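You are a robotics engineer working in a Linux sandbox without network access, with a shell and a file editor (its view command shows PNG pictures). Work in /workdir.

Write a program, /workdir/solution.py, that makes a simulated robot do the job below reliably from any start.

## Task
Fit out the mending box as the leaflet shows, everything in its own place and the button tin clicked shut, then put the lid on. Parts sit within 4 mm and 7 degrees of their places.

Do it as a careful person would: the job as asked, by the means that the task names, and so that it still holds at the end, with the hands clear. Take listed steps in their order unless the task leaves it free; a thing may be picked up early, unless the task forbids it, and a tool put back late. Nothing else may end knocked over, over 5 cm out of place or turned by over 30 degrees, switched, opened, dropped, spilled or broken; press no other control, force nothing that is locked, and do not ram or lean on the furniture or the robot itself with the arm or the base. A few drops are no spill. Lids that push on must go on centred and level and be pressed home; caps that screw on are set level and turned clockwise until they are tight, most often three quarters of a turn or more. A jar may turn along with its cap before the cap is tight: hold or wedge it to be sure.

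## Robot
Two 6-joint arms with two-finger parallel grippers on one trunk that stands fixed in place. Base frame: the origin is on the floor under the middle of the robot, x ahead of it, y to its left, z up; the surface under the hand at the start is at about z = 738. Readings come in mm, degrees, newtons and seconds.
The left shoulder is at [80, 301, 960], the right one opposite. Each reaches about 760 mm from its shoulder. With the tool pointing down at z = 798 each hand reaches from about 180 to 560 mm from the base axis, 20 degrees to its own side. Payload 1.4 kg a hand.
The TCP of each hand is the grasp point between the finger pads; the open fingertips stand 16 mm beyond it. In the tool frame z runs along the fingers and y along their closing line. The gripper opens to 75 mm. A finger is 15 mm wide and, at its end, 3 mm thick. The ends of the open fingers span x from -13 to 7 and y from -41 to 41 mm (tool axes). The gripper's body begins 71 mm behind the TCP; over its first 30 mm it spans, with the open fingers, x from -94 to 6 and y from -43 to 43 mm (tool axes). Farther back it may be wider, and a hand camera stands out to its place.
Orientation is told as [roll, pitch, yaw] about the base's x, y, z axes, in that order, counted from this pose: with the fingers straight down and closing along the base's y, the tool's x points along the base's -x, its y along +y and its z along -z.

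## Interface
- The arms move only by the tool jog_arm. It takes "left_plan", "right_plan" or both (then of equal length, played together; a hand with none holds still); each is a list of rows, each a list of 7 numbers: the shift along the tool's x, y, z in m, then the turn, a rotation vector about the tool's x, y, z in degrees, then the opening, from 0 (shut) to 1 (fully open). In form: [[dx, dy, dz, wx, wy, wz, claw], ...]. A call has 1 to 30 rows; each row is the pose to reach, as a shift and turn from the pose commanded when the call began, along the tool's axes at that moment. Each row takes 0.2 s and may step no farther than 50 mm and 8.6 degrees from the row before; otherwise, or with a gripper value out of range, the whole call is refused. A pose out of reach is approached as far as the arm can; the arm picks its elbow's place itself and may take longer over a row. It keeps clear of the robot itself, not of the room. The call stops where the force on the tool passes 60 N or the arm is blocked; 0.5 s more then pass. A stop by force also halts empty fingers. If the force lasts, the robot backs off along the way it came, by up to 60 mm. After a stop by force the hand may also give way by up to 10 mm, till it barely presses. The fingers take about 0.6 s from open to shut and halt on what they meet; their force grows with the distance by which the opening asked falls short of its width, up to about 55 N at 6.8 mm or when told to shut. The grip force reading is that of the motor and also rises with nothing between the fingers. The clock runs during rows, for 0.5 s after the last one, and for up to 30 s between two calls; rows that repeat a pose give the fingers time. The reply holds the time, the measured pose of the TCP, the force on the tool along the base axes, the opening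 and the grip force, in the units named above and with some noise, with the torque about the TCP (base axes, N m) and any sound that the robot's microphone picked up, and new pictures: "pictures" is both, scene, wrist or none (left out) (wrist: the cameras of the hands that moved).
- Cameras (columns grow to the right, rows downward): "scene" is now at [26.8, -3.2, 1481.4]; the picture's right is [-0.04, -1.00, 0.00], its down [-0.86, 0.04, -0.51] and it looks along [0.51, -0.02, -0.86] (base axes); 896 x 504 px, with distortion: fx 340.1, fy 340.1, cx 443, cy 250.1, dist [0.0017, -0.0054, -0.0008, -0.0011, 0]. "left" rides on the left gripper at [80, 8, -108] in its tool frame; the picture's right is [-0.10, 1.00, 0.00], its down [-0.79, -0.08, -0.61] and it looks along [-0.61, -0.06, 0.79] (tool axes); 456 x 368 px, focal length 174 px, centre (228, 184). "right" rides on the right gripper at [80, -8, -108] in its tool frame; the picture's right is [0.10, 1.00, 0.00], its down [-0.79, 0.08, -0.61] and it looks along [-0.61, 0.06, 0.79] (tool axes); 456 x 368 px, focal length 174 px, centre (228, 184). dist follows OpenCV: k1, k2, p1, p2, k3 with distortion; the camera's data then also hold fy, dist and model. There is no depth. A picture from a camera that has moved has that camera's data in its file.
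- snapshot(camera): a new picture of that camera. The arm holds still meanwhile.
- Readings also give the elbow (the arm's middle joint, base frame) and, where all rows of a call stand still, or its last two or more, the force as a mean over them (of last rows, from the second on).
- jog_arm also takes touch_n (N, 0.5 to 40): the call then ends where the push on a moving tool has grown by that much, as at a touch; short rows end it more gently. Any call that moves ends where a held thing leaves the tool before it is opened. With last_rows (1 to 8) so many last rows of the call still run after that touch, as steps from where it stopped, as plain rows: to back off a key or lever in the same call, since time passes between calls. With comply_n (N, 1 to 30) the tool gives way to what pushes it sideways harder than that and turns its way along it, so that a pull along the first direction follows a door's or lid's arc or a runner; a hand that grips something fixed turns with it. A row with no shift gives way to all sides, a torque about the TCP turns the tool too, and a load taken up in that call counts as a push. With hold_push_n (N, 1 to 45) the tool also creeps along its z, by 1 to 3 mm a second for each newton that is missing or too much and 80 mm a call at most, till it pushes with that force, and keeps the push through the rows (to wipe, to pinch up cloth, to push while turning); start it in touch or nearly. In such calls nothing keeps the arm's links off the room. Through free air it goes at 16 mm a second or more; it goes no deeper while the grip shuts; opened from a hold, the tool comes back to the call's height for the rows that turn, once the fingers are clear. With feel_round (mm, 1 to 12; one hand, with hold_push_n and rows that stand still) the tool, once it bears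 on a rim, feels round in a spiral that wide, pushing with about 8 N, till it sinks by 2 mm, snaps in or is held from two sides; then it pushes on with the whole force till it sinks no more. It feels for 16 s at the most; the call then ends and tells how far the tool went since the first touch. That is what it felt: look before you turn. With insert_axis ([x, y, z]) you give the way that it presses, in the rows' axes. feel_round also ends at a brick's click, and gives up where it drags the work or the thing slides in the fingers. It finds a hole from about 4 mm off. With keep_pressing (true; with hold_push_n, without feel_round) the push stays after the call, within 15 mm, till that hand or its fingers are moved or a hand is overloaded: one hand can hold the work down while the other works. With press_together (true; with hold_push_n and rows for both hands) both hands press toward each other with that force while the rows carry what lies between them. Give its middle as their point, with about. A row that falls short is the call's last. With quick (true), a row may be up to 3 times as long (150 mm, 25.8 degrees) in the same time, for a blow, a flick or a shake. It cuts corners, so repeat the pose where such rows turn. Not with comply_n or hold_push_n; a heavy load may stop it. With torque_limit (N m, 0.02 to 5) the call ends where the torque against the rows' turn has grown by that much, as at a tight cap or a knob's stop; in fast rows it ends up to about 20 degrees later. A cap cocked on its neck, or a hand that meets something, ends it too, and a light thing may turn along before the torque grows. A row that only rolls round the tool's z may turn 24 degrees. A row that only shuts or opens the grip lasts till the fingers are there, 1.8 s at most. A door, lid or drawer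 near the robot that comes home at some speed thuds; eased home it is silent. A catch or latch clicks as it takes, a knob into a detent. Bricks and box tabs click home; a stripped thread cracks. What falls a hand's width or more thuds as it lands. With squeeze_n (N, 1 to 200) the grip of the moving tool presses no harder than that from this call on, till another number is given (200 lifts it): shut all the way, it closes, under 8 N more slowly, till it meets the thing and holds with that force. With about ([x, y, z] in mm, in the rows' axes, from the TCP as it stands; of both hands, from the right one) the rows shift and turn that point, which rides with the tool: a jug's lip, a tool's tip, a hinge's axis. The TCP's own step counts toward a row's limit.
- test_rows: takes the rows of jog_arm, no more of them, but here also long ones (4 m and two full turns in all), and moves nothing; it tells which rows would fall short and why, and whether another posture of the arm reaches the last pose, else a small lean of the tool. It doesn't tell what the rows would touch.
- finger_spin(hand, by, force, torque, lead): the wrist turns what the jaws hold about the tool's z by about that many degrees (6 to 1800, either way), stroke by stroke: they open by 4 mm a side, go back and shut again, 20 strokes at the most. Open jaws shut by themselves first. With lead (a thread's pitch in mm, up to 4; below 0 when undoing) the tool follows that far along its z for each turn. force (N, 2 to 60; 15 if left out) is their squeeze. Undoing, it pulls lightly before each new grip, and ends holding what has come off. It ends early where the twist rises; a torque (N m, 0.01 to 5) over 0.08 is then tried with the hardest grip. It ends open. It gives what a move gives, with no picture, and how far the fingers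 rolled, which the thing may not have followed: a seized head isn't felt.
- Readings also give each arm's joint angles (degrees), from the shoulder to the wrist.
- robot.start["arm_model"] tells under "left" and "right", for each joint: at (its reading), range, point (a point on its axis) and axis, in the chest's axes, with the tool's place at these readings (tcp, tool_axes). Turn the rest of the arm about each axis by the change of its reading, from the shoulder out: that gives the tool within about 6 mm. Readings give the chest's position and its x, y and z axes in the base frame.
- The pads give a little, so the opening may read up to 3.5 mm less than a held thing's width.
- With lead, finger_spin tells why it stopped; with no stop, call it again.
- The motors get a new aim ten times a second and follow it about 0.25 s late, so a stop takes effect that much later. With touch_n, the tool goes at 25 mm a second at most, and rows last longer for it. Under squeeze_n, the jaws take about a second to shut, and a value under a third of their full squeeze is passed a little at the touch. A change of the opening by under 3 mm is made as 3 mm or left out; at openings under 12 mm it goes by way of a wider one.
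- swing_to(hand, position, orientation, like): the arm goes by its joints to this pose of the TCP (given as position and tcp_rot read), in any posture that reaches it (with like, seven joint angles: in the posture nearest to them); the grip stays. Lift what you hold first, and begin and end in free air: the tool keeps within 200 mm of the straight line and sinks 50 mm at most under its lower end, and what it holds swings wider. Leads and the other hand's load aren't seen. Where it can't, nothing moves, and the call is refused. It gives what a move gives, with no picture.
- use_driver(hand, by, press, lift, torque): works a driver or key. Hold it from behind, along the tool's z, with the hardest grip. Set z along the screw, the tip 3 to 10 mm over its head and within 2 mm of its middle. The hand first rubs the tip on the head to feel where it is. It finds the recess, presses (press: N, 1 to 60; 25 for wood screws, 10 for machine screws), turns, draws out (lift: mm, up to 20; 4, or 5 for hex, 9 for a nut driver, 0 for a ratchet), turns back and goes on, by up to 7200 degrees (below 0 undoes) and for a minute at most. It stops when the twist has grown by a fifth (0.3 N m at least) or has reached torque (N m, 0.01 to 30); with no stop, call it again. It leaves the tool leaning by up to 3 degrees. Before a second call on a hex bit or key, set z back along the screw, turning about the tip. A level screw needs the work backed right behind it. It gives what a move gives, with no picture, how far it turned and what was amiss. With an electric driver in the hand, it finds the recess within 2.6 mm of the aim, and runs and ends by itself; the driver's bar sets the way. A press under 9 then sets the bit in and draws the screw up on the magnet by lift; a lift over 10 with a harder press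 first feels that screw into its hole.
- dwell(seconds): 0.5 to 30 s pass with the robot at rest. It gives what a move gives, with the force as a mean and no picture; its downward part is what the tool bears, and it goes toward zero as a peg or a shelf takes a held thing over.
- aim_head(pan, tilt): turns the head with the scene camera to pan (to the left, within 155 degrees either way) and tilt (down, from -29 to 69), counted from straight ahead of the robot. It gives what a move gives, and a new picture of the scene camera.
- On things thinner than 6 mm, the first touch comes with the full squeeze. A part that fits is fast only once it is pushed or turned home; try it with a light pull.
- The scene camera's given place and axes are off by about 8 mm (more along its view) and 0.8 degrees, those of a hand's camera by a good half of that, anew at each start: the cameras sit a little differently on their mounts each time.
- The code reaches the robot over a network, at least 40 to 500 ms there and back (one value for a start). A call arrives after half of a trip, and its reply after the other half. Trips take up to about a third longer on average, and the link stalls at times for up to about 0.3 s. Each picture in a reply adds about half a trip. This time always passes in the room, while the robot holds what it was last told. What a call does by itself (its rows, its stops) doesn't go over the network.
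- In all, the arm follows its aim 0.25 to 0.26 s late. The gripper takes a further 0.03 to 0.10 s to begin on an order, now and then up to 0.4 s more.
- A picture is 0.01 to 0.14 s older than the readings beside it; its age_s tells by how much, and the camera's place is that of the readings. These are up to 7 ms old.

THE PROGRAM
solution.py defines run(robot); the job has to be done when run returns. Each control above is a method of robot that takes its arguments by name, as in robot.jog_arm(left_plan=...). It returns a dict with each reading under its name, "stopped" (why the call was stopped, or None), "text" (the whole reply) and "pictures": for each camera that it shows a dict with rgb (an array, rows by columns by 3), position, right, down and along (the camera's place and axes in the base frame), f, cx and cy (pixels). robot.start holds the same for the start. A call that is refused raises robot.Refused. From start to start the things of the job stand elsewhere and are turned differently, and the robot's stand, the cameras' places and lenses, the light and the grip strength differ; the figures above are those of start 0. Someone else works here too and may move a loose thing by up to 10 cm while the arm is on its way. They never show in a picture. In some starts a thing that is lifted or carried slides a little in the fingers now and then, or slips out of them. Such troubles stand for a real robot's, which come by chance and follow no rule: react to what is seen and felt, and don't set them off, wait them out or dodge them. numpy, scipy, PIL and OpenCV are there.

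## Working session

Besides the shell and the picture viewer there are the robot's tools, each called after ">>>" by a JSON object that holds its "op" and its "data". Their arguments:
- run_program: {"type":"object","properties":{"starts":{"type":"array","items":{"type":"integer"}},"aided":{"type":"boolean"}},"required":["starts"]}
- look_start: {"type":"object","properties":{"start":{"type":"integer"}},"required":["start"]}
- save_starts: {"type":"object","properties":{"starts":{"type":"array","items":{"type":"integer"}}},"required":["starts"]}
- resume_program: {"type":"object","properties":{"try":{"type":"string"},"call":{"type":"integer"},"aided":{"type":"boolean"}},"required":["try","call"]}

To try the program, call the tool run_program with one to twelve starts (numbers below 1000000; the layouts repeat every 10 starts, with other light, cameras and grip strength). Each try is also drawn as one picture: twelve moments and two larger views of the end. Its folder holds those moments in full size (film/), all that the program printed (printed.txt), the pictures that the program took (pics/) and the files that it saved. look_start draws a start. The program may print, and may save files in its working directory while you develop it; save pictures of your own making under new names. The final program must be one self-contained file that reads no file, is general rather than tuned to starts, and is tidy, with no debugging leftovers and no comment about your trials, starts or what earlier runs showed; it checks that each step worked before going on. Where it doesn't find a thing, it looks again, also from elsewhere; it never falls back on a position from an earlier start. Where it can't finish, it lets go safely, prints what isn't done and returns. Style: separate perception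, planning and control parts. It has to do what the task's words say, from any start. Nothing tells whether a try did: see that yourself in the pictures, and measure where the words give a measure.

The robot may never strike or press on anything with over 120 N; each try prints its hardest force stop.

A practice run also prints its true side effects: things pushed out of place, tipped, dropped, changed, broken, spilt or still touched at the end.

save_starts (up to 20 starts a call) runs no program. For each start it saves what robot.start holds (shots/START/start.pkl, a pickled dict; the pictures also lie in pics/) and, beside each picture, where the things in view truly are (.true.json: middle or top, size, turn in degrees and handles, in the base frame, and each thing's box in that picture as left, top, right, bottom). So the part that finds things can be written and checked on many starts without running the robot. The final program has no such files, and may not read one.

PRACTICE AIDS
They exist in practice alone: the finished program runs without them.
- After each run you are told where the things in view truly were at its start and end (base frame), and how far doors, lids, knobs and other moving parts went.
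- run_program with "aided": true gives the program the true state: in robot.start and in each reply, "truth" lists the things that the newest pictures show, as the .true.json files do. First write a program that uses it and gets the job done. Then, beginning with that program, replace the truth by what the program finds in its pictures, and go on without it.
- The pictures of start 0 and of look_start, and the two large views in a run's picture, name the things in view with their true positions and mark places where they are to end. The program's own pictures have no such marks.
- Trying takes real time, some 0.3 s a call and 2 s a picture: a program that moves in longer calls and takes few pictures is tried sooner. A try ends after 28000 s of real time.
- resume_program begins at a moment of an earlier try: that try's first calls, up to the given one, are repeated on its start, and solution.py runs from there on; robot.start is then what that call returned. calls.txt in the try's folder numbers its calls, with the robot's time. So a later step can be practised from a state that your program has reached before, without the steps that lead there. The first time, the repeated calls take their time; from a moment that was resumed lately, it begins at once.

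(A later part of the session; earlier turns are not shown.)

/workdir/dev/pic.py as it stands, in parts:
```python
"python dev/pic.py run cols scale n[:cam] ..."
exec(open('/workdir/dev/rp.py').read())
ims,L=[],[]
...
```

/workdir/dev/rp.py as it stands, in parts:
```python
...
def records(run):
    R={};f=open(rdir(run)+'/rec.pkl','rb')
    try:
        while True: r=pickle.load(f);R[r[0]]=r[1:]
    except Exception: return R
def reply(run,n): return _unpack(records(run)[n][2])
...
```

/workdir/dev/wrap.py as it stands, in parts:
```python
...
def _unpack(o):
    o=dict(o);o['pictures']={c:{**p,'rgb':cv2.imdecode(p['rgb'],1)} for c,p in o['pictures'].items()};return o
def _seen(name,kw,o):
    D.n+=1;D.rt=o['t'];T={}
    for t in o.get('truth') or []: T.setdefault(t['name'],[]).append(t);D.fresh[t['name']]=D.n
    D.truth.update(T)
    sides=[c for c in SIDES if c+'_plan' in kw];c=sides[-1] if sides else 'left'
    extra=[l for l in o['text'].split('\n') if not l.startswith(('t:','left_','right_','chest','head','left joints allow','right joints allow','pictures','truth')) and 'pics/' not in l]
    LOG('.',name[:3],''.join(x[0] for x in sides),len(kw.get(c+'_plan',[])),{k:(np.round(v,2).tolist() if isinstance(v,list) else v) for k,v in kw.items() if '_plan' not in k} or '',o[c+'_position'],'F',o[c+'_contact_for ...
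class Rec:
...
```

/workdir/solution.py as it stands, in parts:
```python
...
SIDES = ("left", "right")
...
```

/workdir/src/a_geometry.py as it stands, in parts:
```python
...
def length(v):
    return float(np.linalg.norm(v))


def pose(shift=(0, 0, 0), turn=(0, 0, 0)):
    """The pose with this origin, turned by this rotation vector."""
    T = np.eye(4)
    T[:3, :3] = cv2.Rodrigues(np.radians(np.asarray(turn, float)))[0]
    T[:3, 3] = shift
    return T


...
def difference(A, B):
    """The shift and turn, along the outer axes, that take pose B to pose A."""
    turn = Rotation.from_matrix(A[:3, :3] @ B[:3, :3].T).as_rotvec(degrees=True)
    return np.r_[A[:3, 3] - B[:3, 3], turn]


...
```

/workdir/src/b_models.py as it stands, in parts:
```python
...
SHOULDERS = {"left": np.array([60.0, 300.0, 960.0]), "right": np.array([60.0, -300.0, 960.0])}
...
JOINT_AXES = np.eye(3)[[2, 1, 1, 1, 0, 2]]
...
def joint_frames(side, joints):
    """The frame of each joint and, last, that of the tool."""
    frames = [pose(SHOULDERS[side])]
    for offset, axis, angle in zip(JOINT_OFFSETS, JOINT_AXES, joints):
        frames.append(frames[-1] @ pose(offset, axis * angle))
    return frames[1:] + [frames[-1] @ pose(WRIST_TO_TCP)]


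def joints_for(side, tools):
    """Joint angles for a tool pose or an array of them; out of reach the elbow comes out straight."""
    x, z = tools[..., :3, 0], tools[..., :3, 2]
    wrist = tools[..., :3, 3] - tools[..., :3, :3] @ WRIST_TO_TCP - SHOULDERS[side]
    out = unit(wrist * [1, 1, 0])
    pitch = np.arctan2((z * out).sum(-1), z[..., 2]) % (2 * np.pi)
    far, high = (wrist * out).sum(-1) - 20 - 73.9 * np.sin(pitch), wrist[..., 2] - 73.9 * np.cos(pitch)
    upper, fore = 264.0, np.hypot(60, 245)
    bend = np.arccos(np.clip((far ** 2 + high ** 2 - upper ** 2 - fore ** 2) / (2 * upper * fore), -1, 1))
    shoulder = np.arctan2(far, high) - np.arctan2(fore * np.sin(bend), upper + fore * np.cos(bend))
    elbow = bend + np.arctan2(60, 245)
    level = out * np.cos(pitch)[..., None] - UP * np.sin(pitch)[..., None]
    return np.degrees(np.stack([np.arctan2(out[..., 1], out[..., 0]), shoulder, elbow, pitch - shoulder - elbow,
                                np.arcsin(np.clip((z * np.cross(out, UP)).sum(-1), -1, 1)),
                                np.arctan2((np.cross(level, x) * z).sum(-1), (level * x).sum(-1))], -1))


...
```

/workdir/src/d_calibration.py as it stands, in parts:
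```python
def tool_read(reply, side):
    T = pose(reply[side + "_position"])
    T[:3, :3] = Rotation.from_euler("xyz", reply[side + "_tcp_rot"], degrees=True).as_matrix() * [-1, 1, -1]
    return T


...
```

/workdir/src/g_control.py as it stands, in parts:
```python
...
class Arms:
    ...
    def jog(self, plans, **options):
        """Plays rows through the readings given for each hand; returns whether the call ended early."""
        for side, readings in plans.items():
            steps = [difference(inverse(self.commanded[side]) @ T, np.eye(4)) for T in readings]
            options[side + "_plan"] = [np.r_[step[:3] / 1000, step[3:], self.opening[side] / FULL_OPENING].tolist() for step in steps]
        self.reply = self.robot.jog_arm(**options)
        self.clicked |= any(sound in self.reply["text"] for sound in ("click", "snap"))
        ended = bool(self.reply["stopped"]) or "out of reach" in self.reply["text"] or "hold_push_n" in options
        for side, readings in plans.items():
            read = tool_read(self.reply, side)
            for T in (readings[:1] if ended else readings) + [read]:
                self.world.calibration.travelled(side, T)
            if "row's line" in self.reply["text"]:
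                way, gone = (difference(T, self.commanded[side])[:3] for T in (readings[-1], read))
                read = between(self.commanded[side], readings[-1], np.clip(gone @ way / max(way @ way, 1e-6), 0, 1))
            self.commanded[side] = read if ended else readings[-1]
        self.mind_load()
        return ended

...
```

```bash
cd /workdir && cat dev/hooks.py && cat dev/ins.py && cat dev/mis.sh && cat dev/lg.sh && cat dev/rp.py
```

```text
def _sh(p):
    L=D.truth.get(_tn(p.name));e=min(length(p.centre-t['centre']) for t in L) if L and p.T is not None else 0
    return ''.join(x[:3].capitalize() for x in p.name.replace('needle ','').split())+f':{p.certainty*100:.0f}'+f'!{e:.0f}'*(e>7)
_hook(World,'register',lambda s,r,v,*a,**k:f'{v.camera} agr {v.agreement:.2f} surprise {v.surprise:.1f} box {s.calibration["box"]} scale {s.box.scale:.3f}')
_hook(World,'review',lambda s,r,p,V:_ov('review',p,V,s) or f'{p.name} {r} {_st(p)}')
_hook(World,'search_for',lambda s,r,P,V:' '.join(_sh(p) for p in P))
_hook(World,'notch_side',lambda s,r,p,V:f'{r:.2f}')
_hook(World,'survey',lambda s,r,V:str([(b.name,b.centre.round().tolist()) for b in s.fixed()+s.known()]))
_hook(World,'in_hand',lambda s,r,p,T,V:_ov('held',r or p,V,s) or (f'{p.name} agr {r.agreement:.2f} moved(tool) {(difference(r.T,p.T).reshape(2,3)@T[:3,:3]).ravel()} off seat {difference(p.likest(r.T,s.seat(p)),s.seat(p))} own-only {difference(s.fitted(p,p.T,V[-1:],HELD,T[:3,:3]).T,r.T) if len(V)>1 else 0} {_st(r).split("terr")[-1]}' if r else 'NONE'))
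_hook(World,'check_seat',lambda s,r,p,V:_ov('seat',p,V,s) or f'{p.name} {r} '+('None' if p.T is None else f'off {difference(p.likest(p.T,s.seat(p)),s.seat(p))} {_st(p)}'))
_hook(World,'seen_through',lambda s,r,b,V:f'{r:.2f} agr {b.agreement:.2f}')
_hook(Planner,'pick',lambda s,r,p,*a:f'{p.name} cost {r[0]:.1f} {r[1]} {_tl(r[2])} width {r[3]} stations {len(r[4])}')
_hook(Planner,'put',lambda s,r,p,*a:f'cost {r[0]:.1f} {_tl(r[2])} '+(f'onward {r[1].onward:.1f} tilt {angle_between(r[1].T[:3,2],UP):.0f}' if r[1] else ''))
_hook(Planner,'hindrance',lambda s,r,p:r and r.name)
_hook(Planner,'viewpoint',lambda s,r,side,*a:f'{side} cost {r[0]:.1f} {_tl(r[1])}')
_hook(Planner,'path',lambda s,r,side,*a:r[1]<=18 and f'{side} room {r[1]:.0f}')
_hook(Arms,'lower',lambda s,r,*a:f'{r:.1f}')
for _n in('hover','take','bring','insert','set_down','press_home','check','find','recover','advance','inspect'): _hook(Job,_n,before=lambda s,*a,_n=_n:LOG('>',_n))
_hook(Job,'attempt',before=_ck)
import sys,glob,re,collections
R=collections.defaultdict(list)
for f in sorted(glob.glob(f'/workdir/runs/{sys.argv[1]}_*/log.txt')):
    cur=None
    for l in open(f):
        if m:=re.search(r'pick (.*) cost',l): p=m[1]
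        if '> insert' in l: cur=[f.split('start')[1].split('/')[0]+'@'+l.split()[0]+':'];R[re.sub(r'.* (reel|needle case|thimble)| \d',r'\1',p)].append(cur)
        elif re.search(r'> |ATTEMPT',l): cur=None
        elif cur is not None and (m:=re.search(r'lower (\S+)',l)): cur.append(round(float(m[1])))
for p,L in R.items():
    ok=[c for c in L if len(c)==2];print(p,len(ok),'at once',sorted(c[1] for c in ok)[::max(1,len(ok)-1)],'|',' | '.join(' '.join(map(str,c)) for c in L if len(c)!=2))
#!/bin/bash
for d in /workdir/runs/$1_*; do echo "== $(basename $d)"; awk '/ATTEMPT/{sub(/.*ATTEMPT /,"");sub(/ [0-9.]+ real.*/,"");p=$0} /MISHAP/{n=$1;sub(/.*MISHAP /,"");k=p": "$0; if(k==last){printf " %s",n} else {printf "%s%s @%s",(last?"\n":""),k,n}; last=k} /END/{e=$0;sub(/.*END /,"",e);c=gsub(/'"'"'/,"",e)/2;if(c>4)sub(/\[.*\]/,c" left",e);printf "%s%s\n",(last?"\n":""),e} /Error/{print}' $d/log.txt; done
#!/bin/bash
# lg.sh run from to [j] : compact log
awk -v a=${2:-0} -v b=${3:-99999} '($1+0>=a && $1+0<=b)' /workdir/runs/$1*/log.txt | grep -vE "${4:+^$}${4:- \. (jog|aim)|viewpoint|> (advance|find|hover|take|bring|insert|check|recover)|register .* surprise [12]?[0-9]\.}" | sed -E 's/ +/ /g; s/\[ /\[/g; s/ \]/\]/g; s/\. / /g; s/\.\]/]/g; s/ \[[0-4]\.[0-9]s\]//; s/^ ?([0-9]+) [0-9]+s/\1/; s/ scale [0-9.]+//; s/(width [0-9]+)\.[0-9]+/\1/' | sed -E "s/own-only \[[^]]*\]//" | grep -vE "${X:-^$}" | cut -c1-${W:-200}
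"exec this: replay helpers.  job=replay('006_start5',ck=None,until=N)"
exec(open('/workdir/dev/dv.py').read())
STOP_AT=RESUME=None;MAXBAD=99
exec(compile(open('/workdir/dev/wrap.py').read(),'/workdir/dev/wrap.py','exec'))
D.pics=False;D.log=sys.stdout
def rdir(run): return sorted(glob.glob(f'/workdir/runs/{run}*'),key=len)[0]
@functools.lru_cache(2)
def records(run):
    R={};f=open(rdir(run)+'/rec.pkl','rb')
    try:
        while True: r=pickle.load(f);R[r[0]]=r[1:]
    except Exception: return R
def reply(run,n): return _unpack(records(run)[n][2])
class End(BaseException): pass
class Replay:
    Refused=ValueError
    def __init__(s,run,until): s.run,s.until,s.start=run,until,reply(run,0)
    def __getattr__(s,name):
        def call(**kw):
            if D.n>=s.until or D.n+1 not in records(s.run): raise End
            n0,k0,o=records(s.run)[D.n+1]
            if n0!=name or set(k0)!=set(kw): LOG('DIVERGED',n0,list(k0),name,list(kw));raise End
            o=_unpack(o);_seen(name,kw,o);return o
        return call
def ckpt(run,n):
    c=max(k for k in (int(os.path.basename(f)[2:-4]) for f in glob.glob(rdir(run)+'/ck*.pkl')) if k<=n)
    job=_load(f'{rdir(run)}/ck{c}.pkl',Replay(run,n));refresh(job);return job
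def replay(run,until,fresh=False):
    try:
        if fresh: D.n=0;job=Job(Replay(run,until));job.get_bearings()
        else: job=ckpt(run,until-1)
        job.fit_out()
    except End: pass
    return job
def forward(job,run,upto):
    "advance the calibration through recorded calls without replaying decisions; returns {n:[views]}"
    V={};w=job.world
    for n in range(D.n+1,upto+1):
        o=reply(run,n);D.n=n;job.arms.reply=o
        for t in o.get('truth') or []: D.truth[t['name']]=[u for u in o['truth'] if u['name']==t['name']];D.fresh[t['name']]=n
        for c in SIDES: w.calibration.travelled(c,tool_read(o,c))
        for c in o['pictures']:
            v=w.view(o,c);V.setdefault(n,[]).append(v)
            if c!='scene' and w.overlooks_box(v): w.register(v)
    return V
```

```bash
cd /workdir && python dev/ins.py 020; X="path|register" W=210 dev/lg.sh 020_start18 100 175
```

```text
long divider 5 at once [2, 4] | 12@60: 45 3 | 18@60: 27 28 28 29 8 12
short divider 10 at once [3, 5] | 19@139: 16 20 3 | 19@176: 48 49 50 49 49 50 49 52
reel 25 at once [2, 5] | 
needle case 4 at once [3, 5] | 
thimble 2 at once [1, 5] | 12@441: 22 22 12 16 5
pin cushion 1 at once [5] | 
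button tin 1 at once [4] | 
tin lid 1 at once [6] | 
darning mushroom 1 at once [4] | 
tape measure 1 at once [2] | 
box lid 1 at once [2] | 
103 MISHAP insert the box was not where it had been
104 put cost 0.8 [490 19 781] tilt 1 onward 0.0 tilt 0
105 MISHAP bring the arm met something on its way
106 put cost 0.8 [490 19 781] tilt 1 onward 0.0 tilt 0
107 MISHAP bring the arm met something on its way
108 lower 200.7
110 ATTEMPT long divider 1.0 real 643 cpu 92
112 review long divider False None
118 search_for LonDiv:0 SilThi:21 ButTin:19
118 search_for LonDiv:0 SilThi:21 ButTin:19
121 search_for LonDiv:0
123 search_for LonDiv:0
125 search_for LonDiv:0
127 search_for LonDiv:0
130 search_for LonDiv:0
136 search_for LonDiv:0
147 MISHAP find the box was not where it had been
147 ATTEMPT long divider 2.0 real 852 cpu 126
150 search_for LonDiv:0
157 search_for LonDiv:0 SilThi:21 ButTin:19
157 search_for LonDiv:0 SilThi:21 ButTin:19
160 search_for LonDiv:0
162 search_for LonDiv:22!779
164 review long divider False None
166 search_for LonDiv:0
168 search_for LonDiv:0
170 search_for LonDiv:0
```

```bash
cd /workdir && X="path|register" W=230 dev/lg.sh 020_start18 42 104 j | grep -v viewpoint
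```

```text
42  jog l 24 [411.7, 35.2, 864.1] F [0.1, -0.6, -0.5] w 75.0 
43  jog l 1 {'pictures': 'wrist'} [411.6, 35.2, 863.9] F [0.2, -0.8, -0.9] w 75.0 
43 survey [('box', [425.0, 61.0, 772.0]), ('platform', [-74.0, 0.0, 1045.0]), ('notions tray', [473.0, 349.0, 762.0]), ('tray', [341.0, -237.0, 751.0]), ('leaflet', [714.0, -22.0, 883.0]), ('basket', [782.0, 672.0, 805.0]), ('box 
43 search_for LonDiv:38 ShoDiv1:35 ShoDiv2:37 WhiRee:46 YelRee:48 RedRee:44 GreRee:32 BluRee:39 BlaRee:43 GreCas:45 PurCas:45 GolThi:51 SilThi:21 ButTin:19 PinCus:35 TinLid:77 DarMus:48 TapMea:45 BoxLid:49 [13.8s]
43 search_for SilThi:21 ButTin:19
43 ATTEMPT long divider 0 real 288 cpu 58
43 > advance
43 > find
44  jog r 14 [361.5, -180.4, 887.6] F [0.9, 0.2, 0.7] w 75.0 
45  jog r 1 {'pictures': 'wrist'} [361.4, -180.4, 887.5] F [0.3, -0.3, 0.5] w 75.0 
45 review long divider True [354.4 -179.4 771.1] tilt 0 cert 0.22 terr [0.4 0.6 -0.9]
46  jog r 23 [387.8, -149.0, 855.1] F [0.3, -0.7, 0.2] w 75.0 
47  jog r 1 {'pictures': 'wrist'} [387.8, -148.9, 855.1] F [0.7, -0.4, -0.8] w 75.0 
47 review long divider True [353.4 -180.1 770.9] tilt 0 cert 0.40 terr [-0.6 -0.1 -1.1]
47 review short divider 1 True [403.1 -163.2 771.1] tilt 0 cert 0.43 terr [0.1 -0.2 -0.9]
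47 review short divider 2 True [324.7 -113.7 770.5] tilt 0 cert 0.35 terr [-0.3 0.3 -1.5]
47 > hover
47 pick long divider cost 2.7 right [351 -180 787] tilt 15 width 3 stations 1
48  jog r 7 [351.7, -175.2, 834.7] F [-0.3, -0.4, 0.7] w 24.2 
49  jog r 1 {'pictures': 'wrist'} [351.8, -175.4, 834.2] F [0.4, -0.4, -0.6] w 24.2 
49 review long divider True [354 -179.9 771.2] tilt 0 cert 0.38 terr [0 0.1 -0.8]
49 > take
50  jog r 1 [352.9, -176.2, 826.8] F [1.3, 0.5, 0.7] w 24.2 
51  jog r 8 {'touch_n': 5} [352.9, -177.0, 788.4] F [0.1, -0.2, 0.2] w 24.2 
51 lower -0.0
52  jog r 1 {'pictures': 'wrist'} [352.9, -177.0, 788.5] F [-0.9, 1.2, 0.1] w 24.2 
52 review long divider True [353 -179.4 770.6] tilt 0 cert 0.39 terr [-1 0.6 -1.4]
53  jog r 1 {'touch_n': 5} [351.8, -176.0, 787.2] F [0.3, 0.4, 0.2] w 24.2 
53 lower -0.8
54  jog r 1 {'squeeze_n': 35} [351.7, -175.9, 787.1] F [-0.1, 1.4, 0.0] w 3.1 
55  jog r 10 [351.4, -176.4, 875.2] F [0.5, -1.2, -0.1] w 3.3 
55 > bring
55 put cost 1.6 [444 56 790] tilt 15 onward 0.0 tilt 0
56  jog l 24 [263.8, 106.9, 973.9] F [-0.2, 0.2, -0.3] w 75.0 
57  jog l 11 [334.2, 289.4, 971.7] F [-1.2, -0.1, -0.9] w 75.0 
58  jog r 24 [443.9, 62.9, 873.7] F [-2.7, -2.9, -0.5] w 3.3 
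59  jog l 12 [457.0, 255.8, 939.1] F [-1.1, -0.7, -1.8] w 75.0 
60  jog lr 1 {'pictures': 'wrist'} [443.1, 61.7, 872.0] F [1.0, 1.5, 0.0] w 3.3 
60 in_hand long divider agr 0.71 moved(tool) [0.4 0.2 -1.8 -0.1 0.1 0] off seat [0.1 -2.3 78.6 -0.2 0.1 0]  [0.1 -0.6 -0.7]
60 > insert
61  jog r 3 [441.3, 64.3, 841.6] F [1.2, 1.0, -0.3] w 3.3 
62  jog lr 1 {'pictures': 'wrist'} [441.4, 64.5, 841.2] F [0.5, -0.6, -0.7] w 3.3 
62 in_hand long divider agr 0.69 moved(tool) [-0.4 -0.1 0.9 -0 -0 0.1] off seat [-0.9 0.1 47.1 -0 0.1 0.1]  [0.1 -0.2 -1.3]
63  jog r 1 [441.3, 64.7, 839.6] F [1.2, 0.0, -0.3] w 3.3 
64  jog r 10 {'touch_n': 4} [444.6, 68.0, 816.6] F [-2.4, -1.9, -0.6] w 3.3 stopped in row 8 (right hand): touch
65  jog r 6 {'touch_n': 4} [444.3, 68.1, 814.2] F [-2.5, -2.4, -0.8] w 3.3 stopped in row 3 (right hand): touch
66  jog r 6 {'touch_n': 4} [444.9, 68.5, 816.6] F [-1.0, -1.5, 0.6] w 3.3 stopped in row 2 (right hand): touch
66 lower 26.7
67  jog r 6 {'touch_n': 10} [444.7, 68.8, 814.4] F [0.3, 1.2, 1.1] w 3.3 stopped in row 3 (right hand): touch
68  jog r 6 {'touch_n': 10} [444.9, 68.5, 814.6] F [1.7, 1.4, 3.6] w 3.3 stopped in row 3 (right hand): touch
68 lower 28.4
69  jog r 3 [447.2, 71.1, 840.4] F [-0.2, 0.2, -0.5] w 3.3 
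70  jog r 1 [445.2, 67.5, 841.0] F [2.6, 2.6, -1.1] w 3.3 
71  jog lr 1 {'pictures': 'wrist'} [444.8, 66.4, 839.8] F [1.0, 1.0, 0.0] w 3.3 
71 in_hand long divider agr 0.74 moved(tool) [-2.4 0.2 0.4 -0.5 -8.6 -0.2] off seat [1.8 7.5 46 10 -1.8 0.5]  [-0 -1.4 -0.7]
72  jog r 4 [436.6, 60.1, 823.2] F [1.1, 0.0, 3.4] w 3.3 
73  jog lr 1 {'pictures': 'wrist'} [436.5, 60.2, 823.1] F [0.2, 0.3, 3.2] w 3.3 
73 in_hand long divider agr 0.66 moved(tool) [0.3 -0.5 -0.9 -0.1 -0.1 0] off seat [-3.5 -2.9 32.3 2.1 -0.7 1.2]  [-0.2 -2.4 -0.1]
74  jog r 2 [435.7, 61.0, 815.2] F [1.8, 2.0, 6.8] w 3.3 
75  jog r 10 {'touch_n': 4} [438.8, 64.8, 816.8] F [0.3, -1.3, 0.7] w 3.3 stopped in row 2 (right hand): touch
75 lower 28.2
76  jog r 9 {'touch_n': 10} [438.6, 63.9, 813.9] F [-1.8, -1.1, 0.4] w 3.3 stopped in row 5 (right hand): touch
77  jog r 5 {'touch_n': 10} [438.1, 62.8, 813.4] F [0.8, 2.1, 3.7] w 3.3 stopped in row 5 (right hand): touch
77 lower 28.7
78  jog r 2 [435.5, 61.7, 830.3] F [0.3, 2.5, -0.5] w 3.3 
79  jog r 1 [435.5, 60.3, 829.7] F [0.2, -0.6, 0.6] w 3.3 
80  jog lr 1 {'pictures': 'wrist'} [435.5, 60.5, 829.9] F [0.8, 1.3, 0.2] w 3.3 
80 in_hand long divider agr 0.60 moved(tool) [-0.1 0.1 2.9 -0 0 -0.2] off seat [-6.4 -3.7 34.8 0.6 -0.6 2.7]  [-0.1 -2.9 -2.5]
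81  jog r 1 [431.3, 54.3, 825.2] F [-0.3, 0.0, -0.4] w 3.3 
82  jog lr 1 {'pictures': 'wrist'} [431.1, 54.1, 825.6] F [1.1, 1.8, -0.5] w 3.3 
82 in_hand long divider agr 0.63 moved(tool) [-6 0.4 -3.2 -0.4 -6.9 -0.3] off seat [-9.4 1.2 34.9 6.5 -0.5 3.1]  [0.6 2.1 1.4]
83  jog r 3 [422.5, 40.0, 813.7] F [0.7, 1.4, 0.3] w 3.3 
84  jog lr 1 {'pictures': 'wrist'} [419.1, 35.9, 813.2] F [1.8, 3.0, 0.8] w 3.3 
84 in_hand long divider agr 0.64 moved(tool) [-0.6 0.2 -1.4 -0 -0 0.3] off seat [-8.5 2.3 23.6 -0 1 3.9]  [1.1 1.5 2.3]
85  jog r 1 [422.6, 32.8, 812.8] F [0.7, 4.4, 0.2] w 3.3 
86  jog r 7 {'touch_n': 4} [424.0, 35.5, 792.8] F [-1.7, -1.6, -0.1] w 3.3 stopped in row 7 (right hand): touch
87  jog r 2 {'touch_n': 4} [423.7, 36.0, 794.0] F [-0.9, 0.2, 1.5] w 3.3 stopped in row 2 (right hand): touch
87 lower 8.4
88  jog r 3 {'touch_n': 10} [422.5, 36.2, 792.6] F [1.3, 2.7, 2.5] w 3.3 stopped in row 3 (right hand): touch
89  jog r 2 {'touch_n': 10} [423.0, 35.9, 793.1] F [-0.5, 0.8, 0.2] w 3.3 stopped in row 2 (right hand): touch
89 lower 11.7
90  jog r 3 [416.7, 33.0, 810.5] F [-1.7, -1.7, -5.7] w 3.3 
91  jog l 24 [281.8, 199.8, 925.8] F [1.7, 0.5, 0.4] w 75.0 
92  jog l 2 [271.4, 184.1, 924.4] F [1.5, 0.4, -0.4] w 75.0 
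93  jog r 1 [418.5, 27.4, 809.9] F [1.9, 1.8, -6.4] w 3.3 
94  jog lr 1 {'pictures': 'wrist'} [418.4, 27.1, 809.6] F [1.6, 1.3, -3.8] w 3.3 
94 in_hand long divider agr 0.77 moved(tool) [-1 0.4 4 -0 -0.2 0.3] off seat [-12.8 -6.7 16.5 0.2 3.5 2.6]  [-1.4 1.5 0.1]
95  jog r 1 [419.6, 26.5, 815.4] F [0.0, -1.6, -4.3] w 3.3 
96  jog lr 1 {'pictures': 'wrist'} [419.6, 26.5, 815.3] F [-0.6, -0.1, -5.9] w 3.3 
97  jog l 11 [344.5, 259.9, 974.4] F [1.0, -2.0, 0.6] w 75.0 
98  jog l 24 [81.2, 574.9, 973.6] F [-0.2, -0.3, 0.6] w 75.0 
99  jog r 24 [277.0, -122.5, 980.7] F [0.9, 0.6, 1.0] w 3.3 
100  jog r 24 [239.6, -522.6, 979.7] F [-0.3, 0.6, -0.8] w 3.3 
101  jog r 10 [64.7, -586.3, 979.1] F [-0.2, -1.2, -0.3] w 3.3 
102  aim 0 {'pan': 30, 'tilt': 56} [81.0, 574.9, 973.6] F [0.1, 0.4, -0.2] w 75.0 
103  aim 0 {'pan': -15, 'tilt': 56} [81.0, 574.9, 973.6] F [-0.2, 0.6, -0.3] w 75.0 
103 MISHAP insert the box was not where it had been
103 > recover
104  jog r 2 [74.6, -594.9, 1000.7] F [-0.3, 0.9, 0.1] w 3.3 
104 > bring
104 put cost 0.8 [490 19 781] tilt 1 onward 0.0 tilt 0
```

```bash
cd /workdir && dev/mis.sh 020; grep -n "fingers met" -B14 runs/020_start12/log.txt | grep -E "jog|lower|MISH|pick" | sed -E 's/ +/ /g; s/^[0-9]+[-:] ?//' | cut -c1-150 | head -60
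```

```text
== 020_start10
yellow reel: take the fingers met something @200
white reel: hover no hand can get it to its place @238
green reel: take it is no longer where it was @262
yellow reel: take the fingers met something @271
white reel: hover no hand can get it to its place @299
green reel: find it was not found @360
13 left real 1218 cpu 147
== 020_start11
black reel: hover no hand can get it to its place @237 239 241 243 256 271
11 left real 947 cpu 116
== 020_start12
red reel: take the fingers met something @184
white reel: take the fingers met something @217
blue reel: hover it is no longer where it was @221
white reel: take the fingers met something @256 295
silver thimble: hover no hand can get it to its place @502
7 left real 1605 cpu 179
== 020_start13
green needle case: find the arm met something on its way @367
[] real 2079 cpu 221
== 020_start14
19 left real 108 cpu 24
== 020_start15
black reel: hover no hand can get it to its place @281 283 286 288 290 301
11 left real 988 cpu 142
== 020_start16
19 left real 147 cpu 28
== 020_start17
long divider: find it was not found @98 149 199
long divider: find the arm met something on its way @201 202 203
19 left real 823 cpu 189
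== 020_start18
long divider: insert the box was not where it had been @103
long divider: bring the arm met something on its way @105 107
long divider: find the box was not where it had been @147 179 211
19 left real 1161 cpu 185
== 020_start19
long divider: hover no hand can get it to its place @59 61
long divider: take the fingers met something @79
short divider 1: insert it does not go into its holder @231
short divider 1: bring it cannot be put down as it is held @232 233
18 left real 811 cpu 140
179 474s . jog l 22 [722.7, 318.8, 898.7] F [2.1, -0.5, -0.6] w 75.0 
180 475s . jog l 1 {'pictures': 'wrist'} [722.7, 319.0, 898.3] F [1.1, 0.0, -1.0] w 75.0 
180 475s pick red reel cost 10.2 left [759. 354. 787.] tilt 60 width 24.23375429633848 stations 1 [0.5s]
181 480s . jog l 14 [755.1, 352.8, 833.1] F [2.8, 0.2, -1.0] w 44.0 
182 480s . jog l 1 {'pictures': 'wrist'} [754.7, 352.5, 831.6] F [0.9, -0.2, -0.4] w 44.0 
183 482s . jog l 1 [756.5, 352.0, 825.8] F [2.7, 0.5, 0.3] w 44.0 
184 484s . jog l 7 {'touch_n': 5} [758.9, 351.5, 792.4] F [-0.1, 0.2, 0.2] w 44.0 
184 484s lower 4.0 [0.0s]
184 484s MISHAP take the fingers met something
212 553s pick white reel cost 13.2 left [586. 289. 768.] tilt 0 width 24.23375429633848 stations 36 [3.0s]
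213 562s . jog l 24 [584.1, 295.7, 849.9] F [-1.0, -0.4, -0.2] w 43.8 
214 565s . jog l 9 [581.0, 286.9, 814.7] F [2.6, 0.1, 0.1] w 43.8 
215 566s . jog l 1 {'pictures': 'wrist'} [580.4, 286.9, 814.0] F [2.8, -0.5, -0.8] w 43.8 
216 567s . jog l 1 [579.9, 287.9, 806.3] F [3.0, -0.2, -0.8] w 43.8 
217 568s . jog l 8 {'touch_n': 5} [580.4, 288.4, 806.6] F [-2.5, 0.2, -0.9] w 43.8 stopped in row 2 (left hand): touch
217 568s lower 39.4 [0.0s]
217 568s MISHAP take the fingers met something
250 646s pick white reel cost 13.2 left [586. 291. 767.] tilt 0 width 24.23375429633848 stations 36 [3.2s]
251 656s . jog l 24 [585.9, 291.5, 845.9] F [0.1, 0.5, 0.4] w 44.0 
252 657s . jog l 2 [583.3, 289.9, 813.5] F [-2.6, 0.4, 0.9] w 44.0 
253 658s . jog l 1 {'pictures': 'wrist'} [583.6, 290.0, 813.9] F [-2.3, 1.3, -0.4] w 44.0 
254 659s . jog l 1 [580.5, 288.5, 806.3] F [3.3, -0.4, 0.3] w 44.0 
255 660s . jog l 9 {'touch_n': 5} [580.4, 289.0, 805.5] F [1.4, -0.2, 0.2] w 44.0 stopped in row 3 (left hand): touch
256 662s . jog l 8 {'touch_n': 5} [581.5, 289.9, 807.7] F [-2.1, 0.3, 0.1] w 44.0 stopped in row 2 (left hand): touch
256 662s lower 41.4 [0.0s]
256 662s MISHAP take the fingers met something
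289 744s pick white reel cost 13.5 left [587. 321. 767.] tilt 0 width 24.23375429633848 stations 36 [3.1s]
290 753s . jog l 20 [582.9, 321.8, 811.0] F [3.1, 0.5, 0.3] w 43.8 
291 754s . jog l 1 {'pictures': 'wrist'} [582.5, 321.4, 810.3] F [2.4, 0.4, 0.2] w 43.8 
292 755s . jog l 1 [582.9, 320.3, 804.1] F [-2.8, -0.1, 0.3] w 43.8 
293 757s . jog l 8 {'touch_n': 5} [584.7, 320.1, 792.8] F [-1.0, 0.3, 0.4] w 43.8 stopped in row 5 (left hand): touch
294 758s . jog l 6 {'touch_n': 5} [584.3, 320.9, 791.0] F [3.1, -0.3, 0.9] w 43.8 stopped in row 2 (left hand): touch
295 759s . jog l 5 {'touch_n': 5} [584.6, 321.4, 790.6] F [2.0, -0.3, 2.1] w 43.8 stopped in row 2 (left hand): touch
295 759s lower 24.0 [0.0s]
295 759s MISHAP take the fingers met something
```

```bash
cd /workdir && cat src/d_calibration.py | sed -n 1,100p
```

```text
def tool_read(reply, side):
    T = pose(reply[side + "_position"])
    T[:3, :3] = Rotation.from_euler("xyz", reply[side + "_tcp_rot"], degrees=True).as_matrix() * [-1, 1, -1]
    return T


class Calibration:
    """A Kalman filter for the errors of arms and cameras, with the box as its measuring mark."""

    ARM_SPREADS = {
        "base": (2.5, 2.5, 3.0, 0.3, 0.3, 0.01),
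        "joints": (0.6, 0.4, 0.4, 2.2, 1.8, 2.2),
        "sag": (0.3, 0.15, 0.08),
        "play": (0.08, 0.05, 0.04, 0.06, 0.04, 0.08),
        "tool": (0.8, 0.5, 1.3, 0.3, 0.3, 0.3),
    }
    USUAL_SAG = np.array([0.4, 0.1, 0.22])
    LAG = np.array([0.10, 0.06, 0.02, 0.03, 0.03, 0.05])
    TRUE_POSTURE = np.array([0.0, 35.0, 70.0, 75.0, 0.0, 0.0])

    def __init__(self, start):
        spreads = {"box": (200, 200, 15, 30), "scale": (0.05,), "scene": (5, 5, 9, 0.6, 0.6, 0.6)}
        spreads.update({(side, key): spread for side in SIDES for key, spread in self.ARM_SPREADS.items()})
        ends = np.cumsum([len(spread) for spread in spreads.values()])
        self.slots = {key: np.arange(end - len(spreads[key]), end) for key, end in zip(spreads, ends)}
        self.state, self.covariance = np.zeros(ends[-1]), np.diag(np.concatenate(list(spreads.values())) ** 2)
        self.state[self.slots["scale"]] = 1.0
        self.joints = {side: joints_for(side, tool_read(start, side)) for side in SIDES}
        self.sense = {side: np.zeros(6) for side in SIDES}
        self.mounts = {side: inverse(tool_read(start, side)) @ View(start["pictures"][side]).told for side in SIDES}

    def __getitem__(self, key):
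        return self.state[self.slots[key]]

    @property
    def box_pose(self):
        return pose(self["box"][:3], UP * self["box"][3])

    @property
    def scale(self):
        return self["scale"][0]

    def joint_errors(self, side, joints):
        """By how much the joints truly stand beyond their readings."""
        levers = np.subtract(*(np.sin(np.radians(np.cumsum(q[1:4]))) for q in (joints, self.TRUE_POSTURE)))
        loads = np.cumsum((levers * [0.55, 0.35, 0.1])[::-1])[::-1] / [1.0, 0.45, 0.1]
        sag = np.r_[0, (self.USUAL_SAG + self[side, "sag"]) * loads, 0, 0]
        return self[side, "joints"] + self[side, "play"] + sag - self.LAG * self.sense[side]

    def base_error(self, side):
        """The arm's misplacement as a whole; straight ahead the joints' errors hardly shift the TCP."""
        read, true = (joint_frames(side, self.TRUE_POSTURE + error)[-1][:3, 3] for error in (0, self[side, "joints"]))
        return moved(np.eye(4), self[side, "base"][:3] + read - true, self[side, "base"][3:], read)

    def true_tool(self, side, read):
        joints = joints_for(side, read)
        bent = joint_frames(side, joints + self.joint_errors(side, joints))[-1] @ inverse(joint_frames(side, joints)[-1])
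        return self.base_error(side) @ bent @ read @ pose(*self[side, "tool"].reshape(2, 3))

    def reading_for(self, side, tool):
        """The reading at which the tool truly has this pose."""
        read = tool
        for _ in range(4):
            read = moved(read, *difference(tool, self.true_tool(side, read)).reshape(2, 3))
        return read

    def room(self, side, tools):
        """How far tool poses lie within the arm's range: in degrees of a joint, or in mm of its stretch."""
        joints = joints_for(side, inverse(self.base_error(side)) @ tools) - self[side, "joints"]
        rooms = np.minimum(joints - JOINT_LIMITS[0], JOINT_LIMITS[1] - joints)
        rooms[..., 2] = np.minimum(rooms[..., 2], 515.6 - 516.2 * np.cos(np.radians(joints[..., 2] - 13.8) / 2))
        return rooms.min(-1)

    def camera_pose(self, view):
        if view.camera == "scene":
            return view.told @ pose(*self["scene"].reshape(2, 3))
        return self.true_tool(view.camera, tool_read(view.reply, view.camera)) @ self.mounts[view.camera]

    def travelled(self, side, read):
        """Follows the arm: each joint lags against its last turn, and its other play is forgotten as it turns."""
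        turns = joints_for(side, read) - self.joints[side]
        self.joints[side] = self.joints[side] + turns
        self.sense[side] = np.clip(self.sense[side] + turns / 0.12, -1, 1)
        slots = self.slots[side, "play"]
        kept = np.exp(-np.abs(turns).max() / 25) * (0.8 + 0.2 * np.exp(-np.abs(turns) / 0.3))
        self.state[slots] *= kept
        self.covariance[slots] *= kept[:, None]
        self.covariance[:, slots] *= kept
        self.covariance[slots, slots] += (1 - kept ** 2) * np.square(self.ARM_SPREADS["play"])

    def arm_may_be_off(self, side):
        slots = self.slots[side, "play"]
        self.covariance[slots, slots] += 8 * np.square(self.ARM_SPREADS["play"])

    def box_may_have_moved(self, distance):
        slots = self.slots["box"]
        self.covariance[slots, slots] += np.square([distance, distance, 0, distance / 2.5])
```

```bash
cd /workdir && cat > dev/fr1.py <<'EOF'
exec(open('/workdir/dev/rp.py').read())
np.set_printoptions(precision=2,suppress=True,linewidth=200)
run=sys.argv[1];side=sys.argv[2];lo,hi=int(sys.argv[3]),int(sys.argv[4])
R=records(run);C=tool_read(reply(run,0),side);last=joints_for(side,C)
for n in range(1,hi):
    name,kw,o=R[n];o=_unpack(o)
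    if name!='jog_arm' or side+'_plan' not in kw: continue
    Q=[joints_for(side,C)]
    for r in kw[side+'_plan']:
        T=C@pose(np.array(r[:3])*1000,r[3:6]);Q.append(joints_for(side,T))
    C=T;rd=tool_read(o,side);q=joints_for(side,rd)
    F=joint_frames(side,q)
    tau=np.array([(f[:3,:3]@a)@(np.cross((F[-1][:3,3]-f[:3,3])/1000,o[side+'_contact_force'])+o[side+'_torque']) for f,a in zip(F,JOINT_AXES)])
    if n>=lo: print(n,len(Q)-1,'mv',(Q[-1]-Q[max(0,len(Q)-3)]).round(1),'lag',Q[-1]-q,'tau',tau,'d',difference(rd,C)[:3].round(1),'S' if o['stopped'] else '')
    if o['stopped']: break
EOF
python dev/fr1.py 020_start18 right 8 70
```

```text
8 24 mv [ 3.9  1.6 -1.3 -1.  -1.1  0.6] lag [ 0.13 -0.15  0.19 -0.2   0.06  0.17] tau [ 0.44  0.34  0.77  0.5  -0.07 -0.04] d [-0.3 -0.9 -0.2] 
9 24 mv [ 3.9  1.6 -1.3 -1.  -1.1  0.6] lag [-0.15 -0.13  0.6  -0.42 -0.15 -0.01] tau [ 0.61 -0.02  0.36  0.35 -0.2  -0.02] d [0.3 1.3 1.4] 
10 1 mv [ 2.   0.9 -0.8 -0.4 -0.6  0.3] lag [-0.09  0.09  0.23 -0.1  -0.14 -0.05] tau [-0.34 -0.53 -0.8  -0.52  0.09  0.02] d [0.4 0.8 1.7] 
11 1 mv [0. 0. 0. 0. 0. 0.] lag [-0.1   0.07  0.27 -0.19 -0.22 -0.02] tau [-0.18 -0.24 -0.22 -0.07  0.03  0.03] d [0.3 0.7 1.5] 
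12 11 mv [ 3.   0.8 -3.8  4.9  7.6  5.2] lag [ 0.07  0.11 -0.15  0.25  0.14  0.33] tau [ 0.06  0.38  0.61  0.52 -0.05 -0.08] d [0.5 0.  0.4] 
13 1 mv [0. 0. 0. 0. 0. 0.] lag [ 0.04  0.08 -0.01  0.23  0.17  0.31] tau [-0.17  0.31  0.49  0.42  0.06 -0.08] d [0.6 0.5 0.9] 
14 24 mv [-0.5 -0.1  0.6  0.2 -2.6 -8. ] lag [-0.1   0.14 -0.27  0.31 -0.37 -0.47] tau [0.05 0.35 0.66 0.56 0.03 0.03] d [ 0.   0.1 -0.3] 
15 13 mv [-0.5 -0.1  0.6  0.2 -2.6 -8. ] lag [ 0.01  0.01 -0.12  0.22  0.09 -0.15] tau [ 0.47  0.49  0.74  0.54 -0.03  0.12] d [ 0.1  0.3 -0.3] 
16 1 mv [0. 0. 0. 0. 0. 0.] lag [-0.02 -0.01 -0.03  0.14 -0.01 -0.18] tau [0.   0.12 0.23 0.18 0.04 0.01] d [ 0.1  0.3 -0.2] 
17 11 mv [ 1.5 -0.9  1.6 -3.3  1.7 -3.7] lag [-0.02  0.1  -0.25  0.03  0.   -0.55] tau [ 0.08 -0.81 -0.95 -0.57 -0.1  -0.11] d [-1.1 -0.7 -0.6] 
18 1 mv [0. 0. 0. 0. 0. 0.] lag [ 0.    0.09 -0.27  0.04  0.1  -0.56] tau [-0.31  0.02 -0.32 -0.33  0.1  -0.06] d [-1.2 -0.7 -0.7] 
19 24 mv [-0.7 -1.8  4.1 -5.   0.4  7.9] lag [ 0.06 -0.23  0.18 -0.29  0.24  0.26] tau [-0.18 -0.17 -0.27 -0.12  0.02 -0.01] d [-0.3 -0.2 -1.3] 
20 12 mv [-0.7 -1.1  4.3 -5.8  0.4  7.8] lag [ 0.06 -0.26 -0.05  0.09  0.32  0.16] tau [ 0.44 -0.42 -0.36 -0.18 -0.21  0.05] d [-0.8 -0.2 -1.7] 
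21 1 mv [0. 0. 0. 0. 0. 0.] lag [ 0.05 -0.24 -0.06  0.12  0.27  0.22] tau [-0.09  0.3   0.17  0.12  0.08 -0.03] d [-0.7 -0.2 -1.6] 
22 24 mv [ 2.2  2.5 -6.5  7.8  5.1  3.5] lag [-0.06  0.14 -0.07  0.04  0.12  0.28] tau [-0.17 -0.21  0.49  0.59  0.11 -0.13] d [-0.8  0.5  0.8] 
23 1 mv [0. 0. 0. 0. 0. 0.] lag [-0.04  0.22 -0.16  0.13  0.1   0.25] tau [-0.    0.63  0.71  0.44 -0.03 -0.09] d [-0.6  0.4  1.1] 
24 19 mv [-0.1 -2.4  5.9 -7.4 -2.7 -7.7] lag [ 0.03 -0.13  0.21 -0.26 -0.09 -0.21] tau [-0.26  0.52  0.24  0.12  0.09 -0.03] d [ 0.4 -0.  -0.5] 
25 1 mv [0. 0. 0. 0. 0. 0.] lag [ 0.03 -0.15  0.18 -0.21 -0.09 -0.21] tau [-0.3   0.09 -0.36 -0.2   0.09 -0.02] d [ 0.4 -0.1 -0.7] 
26 23 mv [-0.  -2.2 -1.3  7.8 -0.7 -0. ] lag [-0.1  -0.22 -0.08  0.26 -0.23 -0.06] tau [-0.03 -0.1  -0.09 -0.02  0.02  0.03] d [ 0.6  0.6 -1.4] 
27 14 mv [-8.   0.   0.   0.  -0.  -1.3] lag [ 0.12  0.02  0.14 -0.04 -0.03 -0.06] tau [-0.1   0.1   0.22  0.1   0.08  0.  ] d [ 0.5 -0.6  0.7] 
44 14 mv [ 1.4  1.6  2.  -3.9 -5.6 -7.8] lag [ 0.14  0.27 -0.31  0.29 -0.05 -0.16] tau [-0.09 -0.24 -0.44 -0.18 -0.03  0.03] d [-0.1 -0.9  0.1] 
45 1 mv [0. 0. 0. 0. 0. 0.] lag [ 0.11  0.23 -0.27  0.22 -0.12 -0.19] tau [-0.14 -0.17 -0.21 -0.07  0.05 -0.01] d [-0.2 -0.9  0. ] 
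46 23 mv [ 2.1 -0.1  1.1 -2.5  5.5  7.7] lag [ 0.08 -0.08  0.29 -0.44  0.2   0.09] tau [-0.24 -0.05 -0.01  0.02  0.11 -0.05] d [-0.1 -0.   0.3] 
47 1 mv [0. 0. 0. 0. 0. 0.] lag [ 0.08 -0.07  0.27 -0.39  0.24  0.18] tau [-0.22  0.23  0.09 -0.02  0.07 -0.03] d [-0.1  0.1  0.3] 
48 7 mv [-1.6  2.6  1.  -0.8 -3.1 -0.9] lag [-0.24  0.25 -0.04 -0.09 -0.47 -0.39] tau [-0.09 -0.14  0.01  0.1  -0.   -0.  ] d [-0.   0.2  1.1] 
49 1 mv [0. 0. 0. 0. 0. 0.] lag [-0.21  0.07  0.06 -0.16 -0.49 -0.38] tau [-0.16  0.17  0.08 -0.02  0.1  -0.03] d [ 0.1 -0.   0.6] 
50 1 mv [-0.3  1.2  0.5 -1.5 -0.  -0.2] lag [-0.19  0.06  0.19 -0.29 -0.31 -0.4 ] tau [-0.05 -0.4  -0.71 -0.36  0.05  0.07] d [0.2 0.5 1. ] 
51 8 mv [ 0.   1.5  0.7 -2.2 -0.   0. ] lag [-0.03 -0.03  0.19 -0.3  -0.32 -0.21] tau [-0.05 -0.04 -0.03  0.01  0.06 -0.04] d [ 0.4 -0.6  0.4] 
52 1 mv [0. 0. 0. 0. 0. 0.] lag [-0.03 -0.02  0.2  -0.32 -0.32 -0.21] tau [ 0.44  0.02  0.12  0.08 -0.24  0.06] d [ 0.4 -0.6  0.5] 
53 1 mv [ 0.2 -0.2  0.5 -0.5  0.1  0. ] lag [ 0.08 -0.15  0.14 -0.07  0.11 -0.01] tau [ 0.09 -0.12 -0.21 -0.1  -0.04  0.01] d [ 0.3  0.  -0.3] 
54 1 mv [0. 0. 0. 0. 0. 0.] lag [ 0.01 -0.2   0.19 -0.14  0.01 -0.08] tau [ 0.4  -0.06 -0.17 -0.09 -0.18  0.07] d [ 0.2  0.1 -0.4] 
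55 10 mv [-0.  -1.7 -2.4  4.2 -0.  -0. ] lag [-0.18 -0.07 -0.25  0.22 -0.24 -0.2 ] tau [-0.41 -0.   -0.01 -0.03  0.24 -0.05] d [-0.7  0.1 -1.4] 
58 24 mv [ 1.8  4.1 -6.3  2.2 -1.6 -6.3] lag [-0.08 -0.57  1.11 -0.5  -0.17  0.01] tau [-0.14  0.57  0.93  0.96  0.03  0.11] d [0.6 0.9 0. ] 
60 1 mv [0. 0. 0. 0. 0. 0.] lag [-0.03 -0.25  0.12 -0.09 -0.17 -0.1 ] tau [ 0.19 -0.18 -0.4  -0.46 -0.06 -0.02] d [-0.2 -0.3 -1.7] 
61 3 mv [ 0.2 -0.3  5.3 -5.2  0.   0.2] lag [-0.11 -0.22  0.42 -0.58 -0.19  0.04] tau [-0.07  0.   -0.26 -0.34  0.04 -0.04] d [-1.1 -0.4 -0.1] 
62 1 mv [0. 0. 0. 0. 0. 0.] lag [-0.1  -0.17  0.24 -0.38 -0.1   0.14] tau [-0.41  0.37  0.21  0.04  0.11 -0.02] d [-1.  -0.2 -0.5] 
63 1 mv [ 0.  -0.1  0.7 -0.7  0.1 -0.1] lag [-0.12 -0.19  0.45 -0.55 -0.14  0.02] tau [-0.45  0.06 -0.12 -0.19  0.12 -0.03] d [-1.  -0.1  0.3] 
64 10 mv [ 0.   0.6  1.1 -1.7  0.   0. ] lag [ 0.04  0.94  3.97 -4.29  0.22  0.02] tau [ 0.14  0.76  0.99  0.77 -0.04  0.1 ] d [ 2.4  2.6 25.6] S
```

```bash
cd /workdir && cat > dev/fr2.py <<'EOF'
exec(open('/workdir/dev/rp.py').read())
np.set_printoptions(precision=1,suppress=True,linewidth=200)
import re
texts={}
for st in (10,11,12,13,15,17,19):
    run=f'020_start{st}';R=records(run);out=[]
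    rs={n:R[n][2] for n in R}
    for side in SIDES:
        C=tool_read(rs[0],side);seg=[]
        for n in range(1,max(R)+1):
            name,kw,o=R[n]
            for m in re.findall(r"[^.\n]*(?:row's line|out of reach)[^.\n]*",o['text']): texts[re.sub(r'[\d.]+','N',m)]=m
            if name!='jog_arm' or side+'_plan' not in kw: continue
            r=kw[side+'_plan'][-1];T=C@pose(np.array(r[:3])*1000,r[3:6]);dz=T[2,3]-C[2,3];C=T
            rd=tool_read(o,side)
            if o['stopped'] or 'hold_push_n' in kw or 'out of reach' in o['text']:
                if len(seg)>5: s=np.array(seg);s[:,1]-=np.median(s[:,1]);out+=list(s)
                C=rd;seg=[];continue
            seg.append((n,rd[2,3]-C[2,3],o[side+'_contact_force'][2],np.degrees(np.arccos(-rd[2,2])),length((rd[:3,3]-SHOULDERS[side])[:2]),dz,'touch_n' in kw))
    s=np.array(out)
    if not len(s): continue
    print(st,len(s),'lag pct',np.percentile(s[:,1],[1,5,50,95,99]),'Fz',np.percentile(s[:,2],[1,5,50,95,99]))
    for r in s[(s[:,1]>2.8)]: print('    ',r)
print(*texts.values(),sep='\n')
EOF
python dev/fr2.py
```

```text
10 223 lag pct [-5.2 -2.2  0.   1.5  2.6] Fz [-1.6 -1.1  0.   1.2  1.5]
     [165.    3.1   2.7  30.3 553.5 -41.4   1. ]
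     [236.    2.8   0.5  45.4 508.6   0.    0. ]
11 205 lag pct [-2.7 -2.1  0.   1.8  2.5] Fz [-1.4 -1.   0.   1.3  3.8]
12 405 lag pct [-3.8 -2.7  0.   2.2  3. ] Fz [-1.4 -0.9  0.   1.2  1.7]
     [184.    3.    0.2  60.9 700.8 -34.    1. ]
     [281.    4.8   1.6  54.2 609.9 -40.2   1. ]
     [282.    4.6   0.3  54.  609.4   0.    0. ]
     [301.    5.7   1.    7.1 276.7  -4.9   0. ]
     [321.    3.    0.    7.5 398.6 -76.7   0. ]
     [351.    3.2   5.2  53.5 549.7  -4.3   1. ]
13 602 lag pct [-5.5 -2.4  0.   2.1  3.9] Fz [-4.9 -1.2 -0.1  0.9  1.4]
     [119.    3.2  -0.5  61.5 722.4  -8.1   0. ]
     [123.    3.2   0.6  61.6 722.1   0.    0. ]
     [139.    3.6  -0.6  58.7 544.8   0.    0. ]
     [156.    2.9  -0.2   2.1 507.2 -39.7   0. ]
     [157.    2.9  -0.4   2.1 507.2   0.    0. ]
     [535.    4.2  -1.   22.5 478.6 -10.8   0. ]
     [537.    4.1  -1.6  22.4 478.6   0.    0. ]
     [538.    4.3   0.9  22.8 480.1 -52.6   0. ]
     [539.    4.3   0.3  22.8 480.    0.    0. ]
     [540.    3.7  -0.5  23.1 480.2  -3.1   0. ]
     [568.    3.2   4.8   9.3 438.4  -3.    1. ]
     [314.    6.   -0.2   9.2 280.7  -9.3   0. ]
     [315.    7.4   1.4   9.4 282.   -1.7   0. ]
     [416.    3.9   0.2  63.7 565.1   0.    0. ]
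     [421.    3.4  -1.4   9.9 292.  112.8   0. ]
15 263 lag pct [-3.6 -2.5  0.   2.1  2.5] Fz [-1.4 -1.   0.   1.1  1.7]
     [234.    4.4  -0.2   8.7 277.3  -1.2   0. ]
17 82 lag pct [-2.1 -1.7  0.   1.3  1.6] Fz [-1.3 -1.  -0.1  0.9  1.2]
19 132 lag pct [-2.8 -2.1  0.   2.6  3.4] Fz [-1.3 -1.1 -0.1  1.2  1.6]
     [ 88.    5.5   0.5   7.3 287.6  -0.5   0. ]
     [103.    3.4   1.5  37.8 418.4 -12.3   1. ]
     [104.    3.5   1.6  37.8 418.4   0.    0. ]
     [105.    3.2  -0.5  37.4 418.3   0.4   1. ]
     [106.    3.1   0.7  37.5 417.7   0.    0. ]
stopped in row 2 (right hand): the force on the tool changed by as much as was asked; the commanded pose now lies on the row's line, as far along as the tool got
stopped in row 1 (left hand): the force on the tool changed by as much as was asked; the commanded pose now lies on the row's line, as far along as the tool got
```

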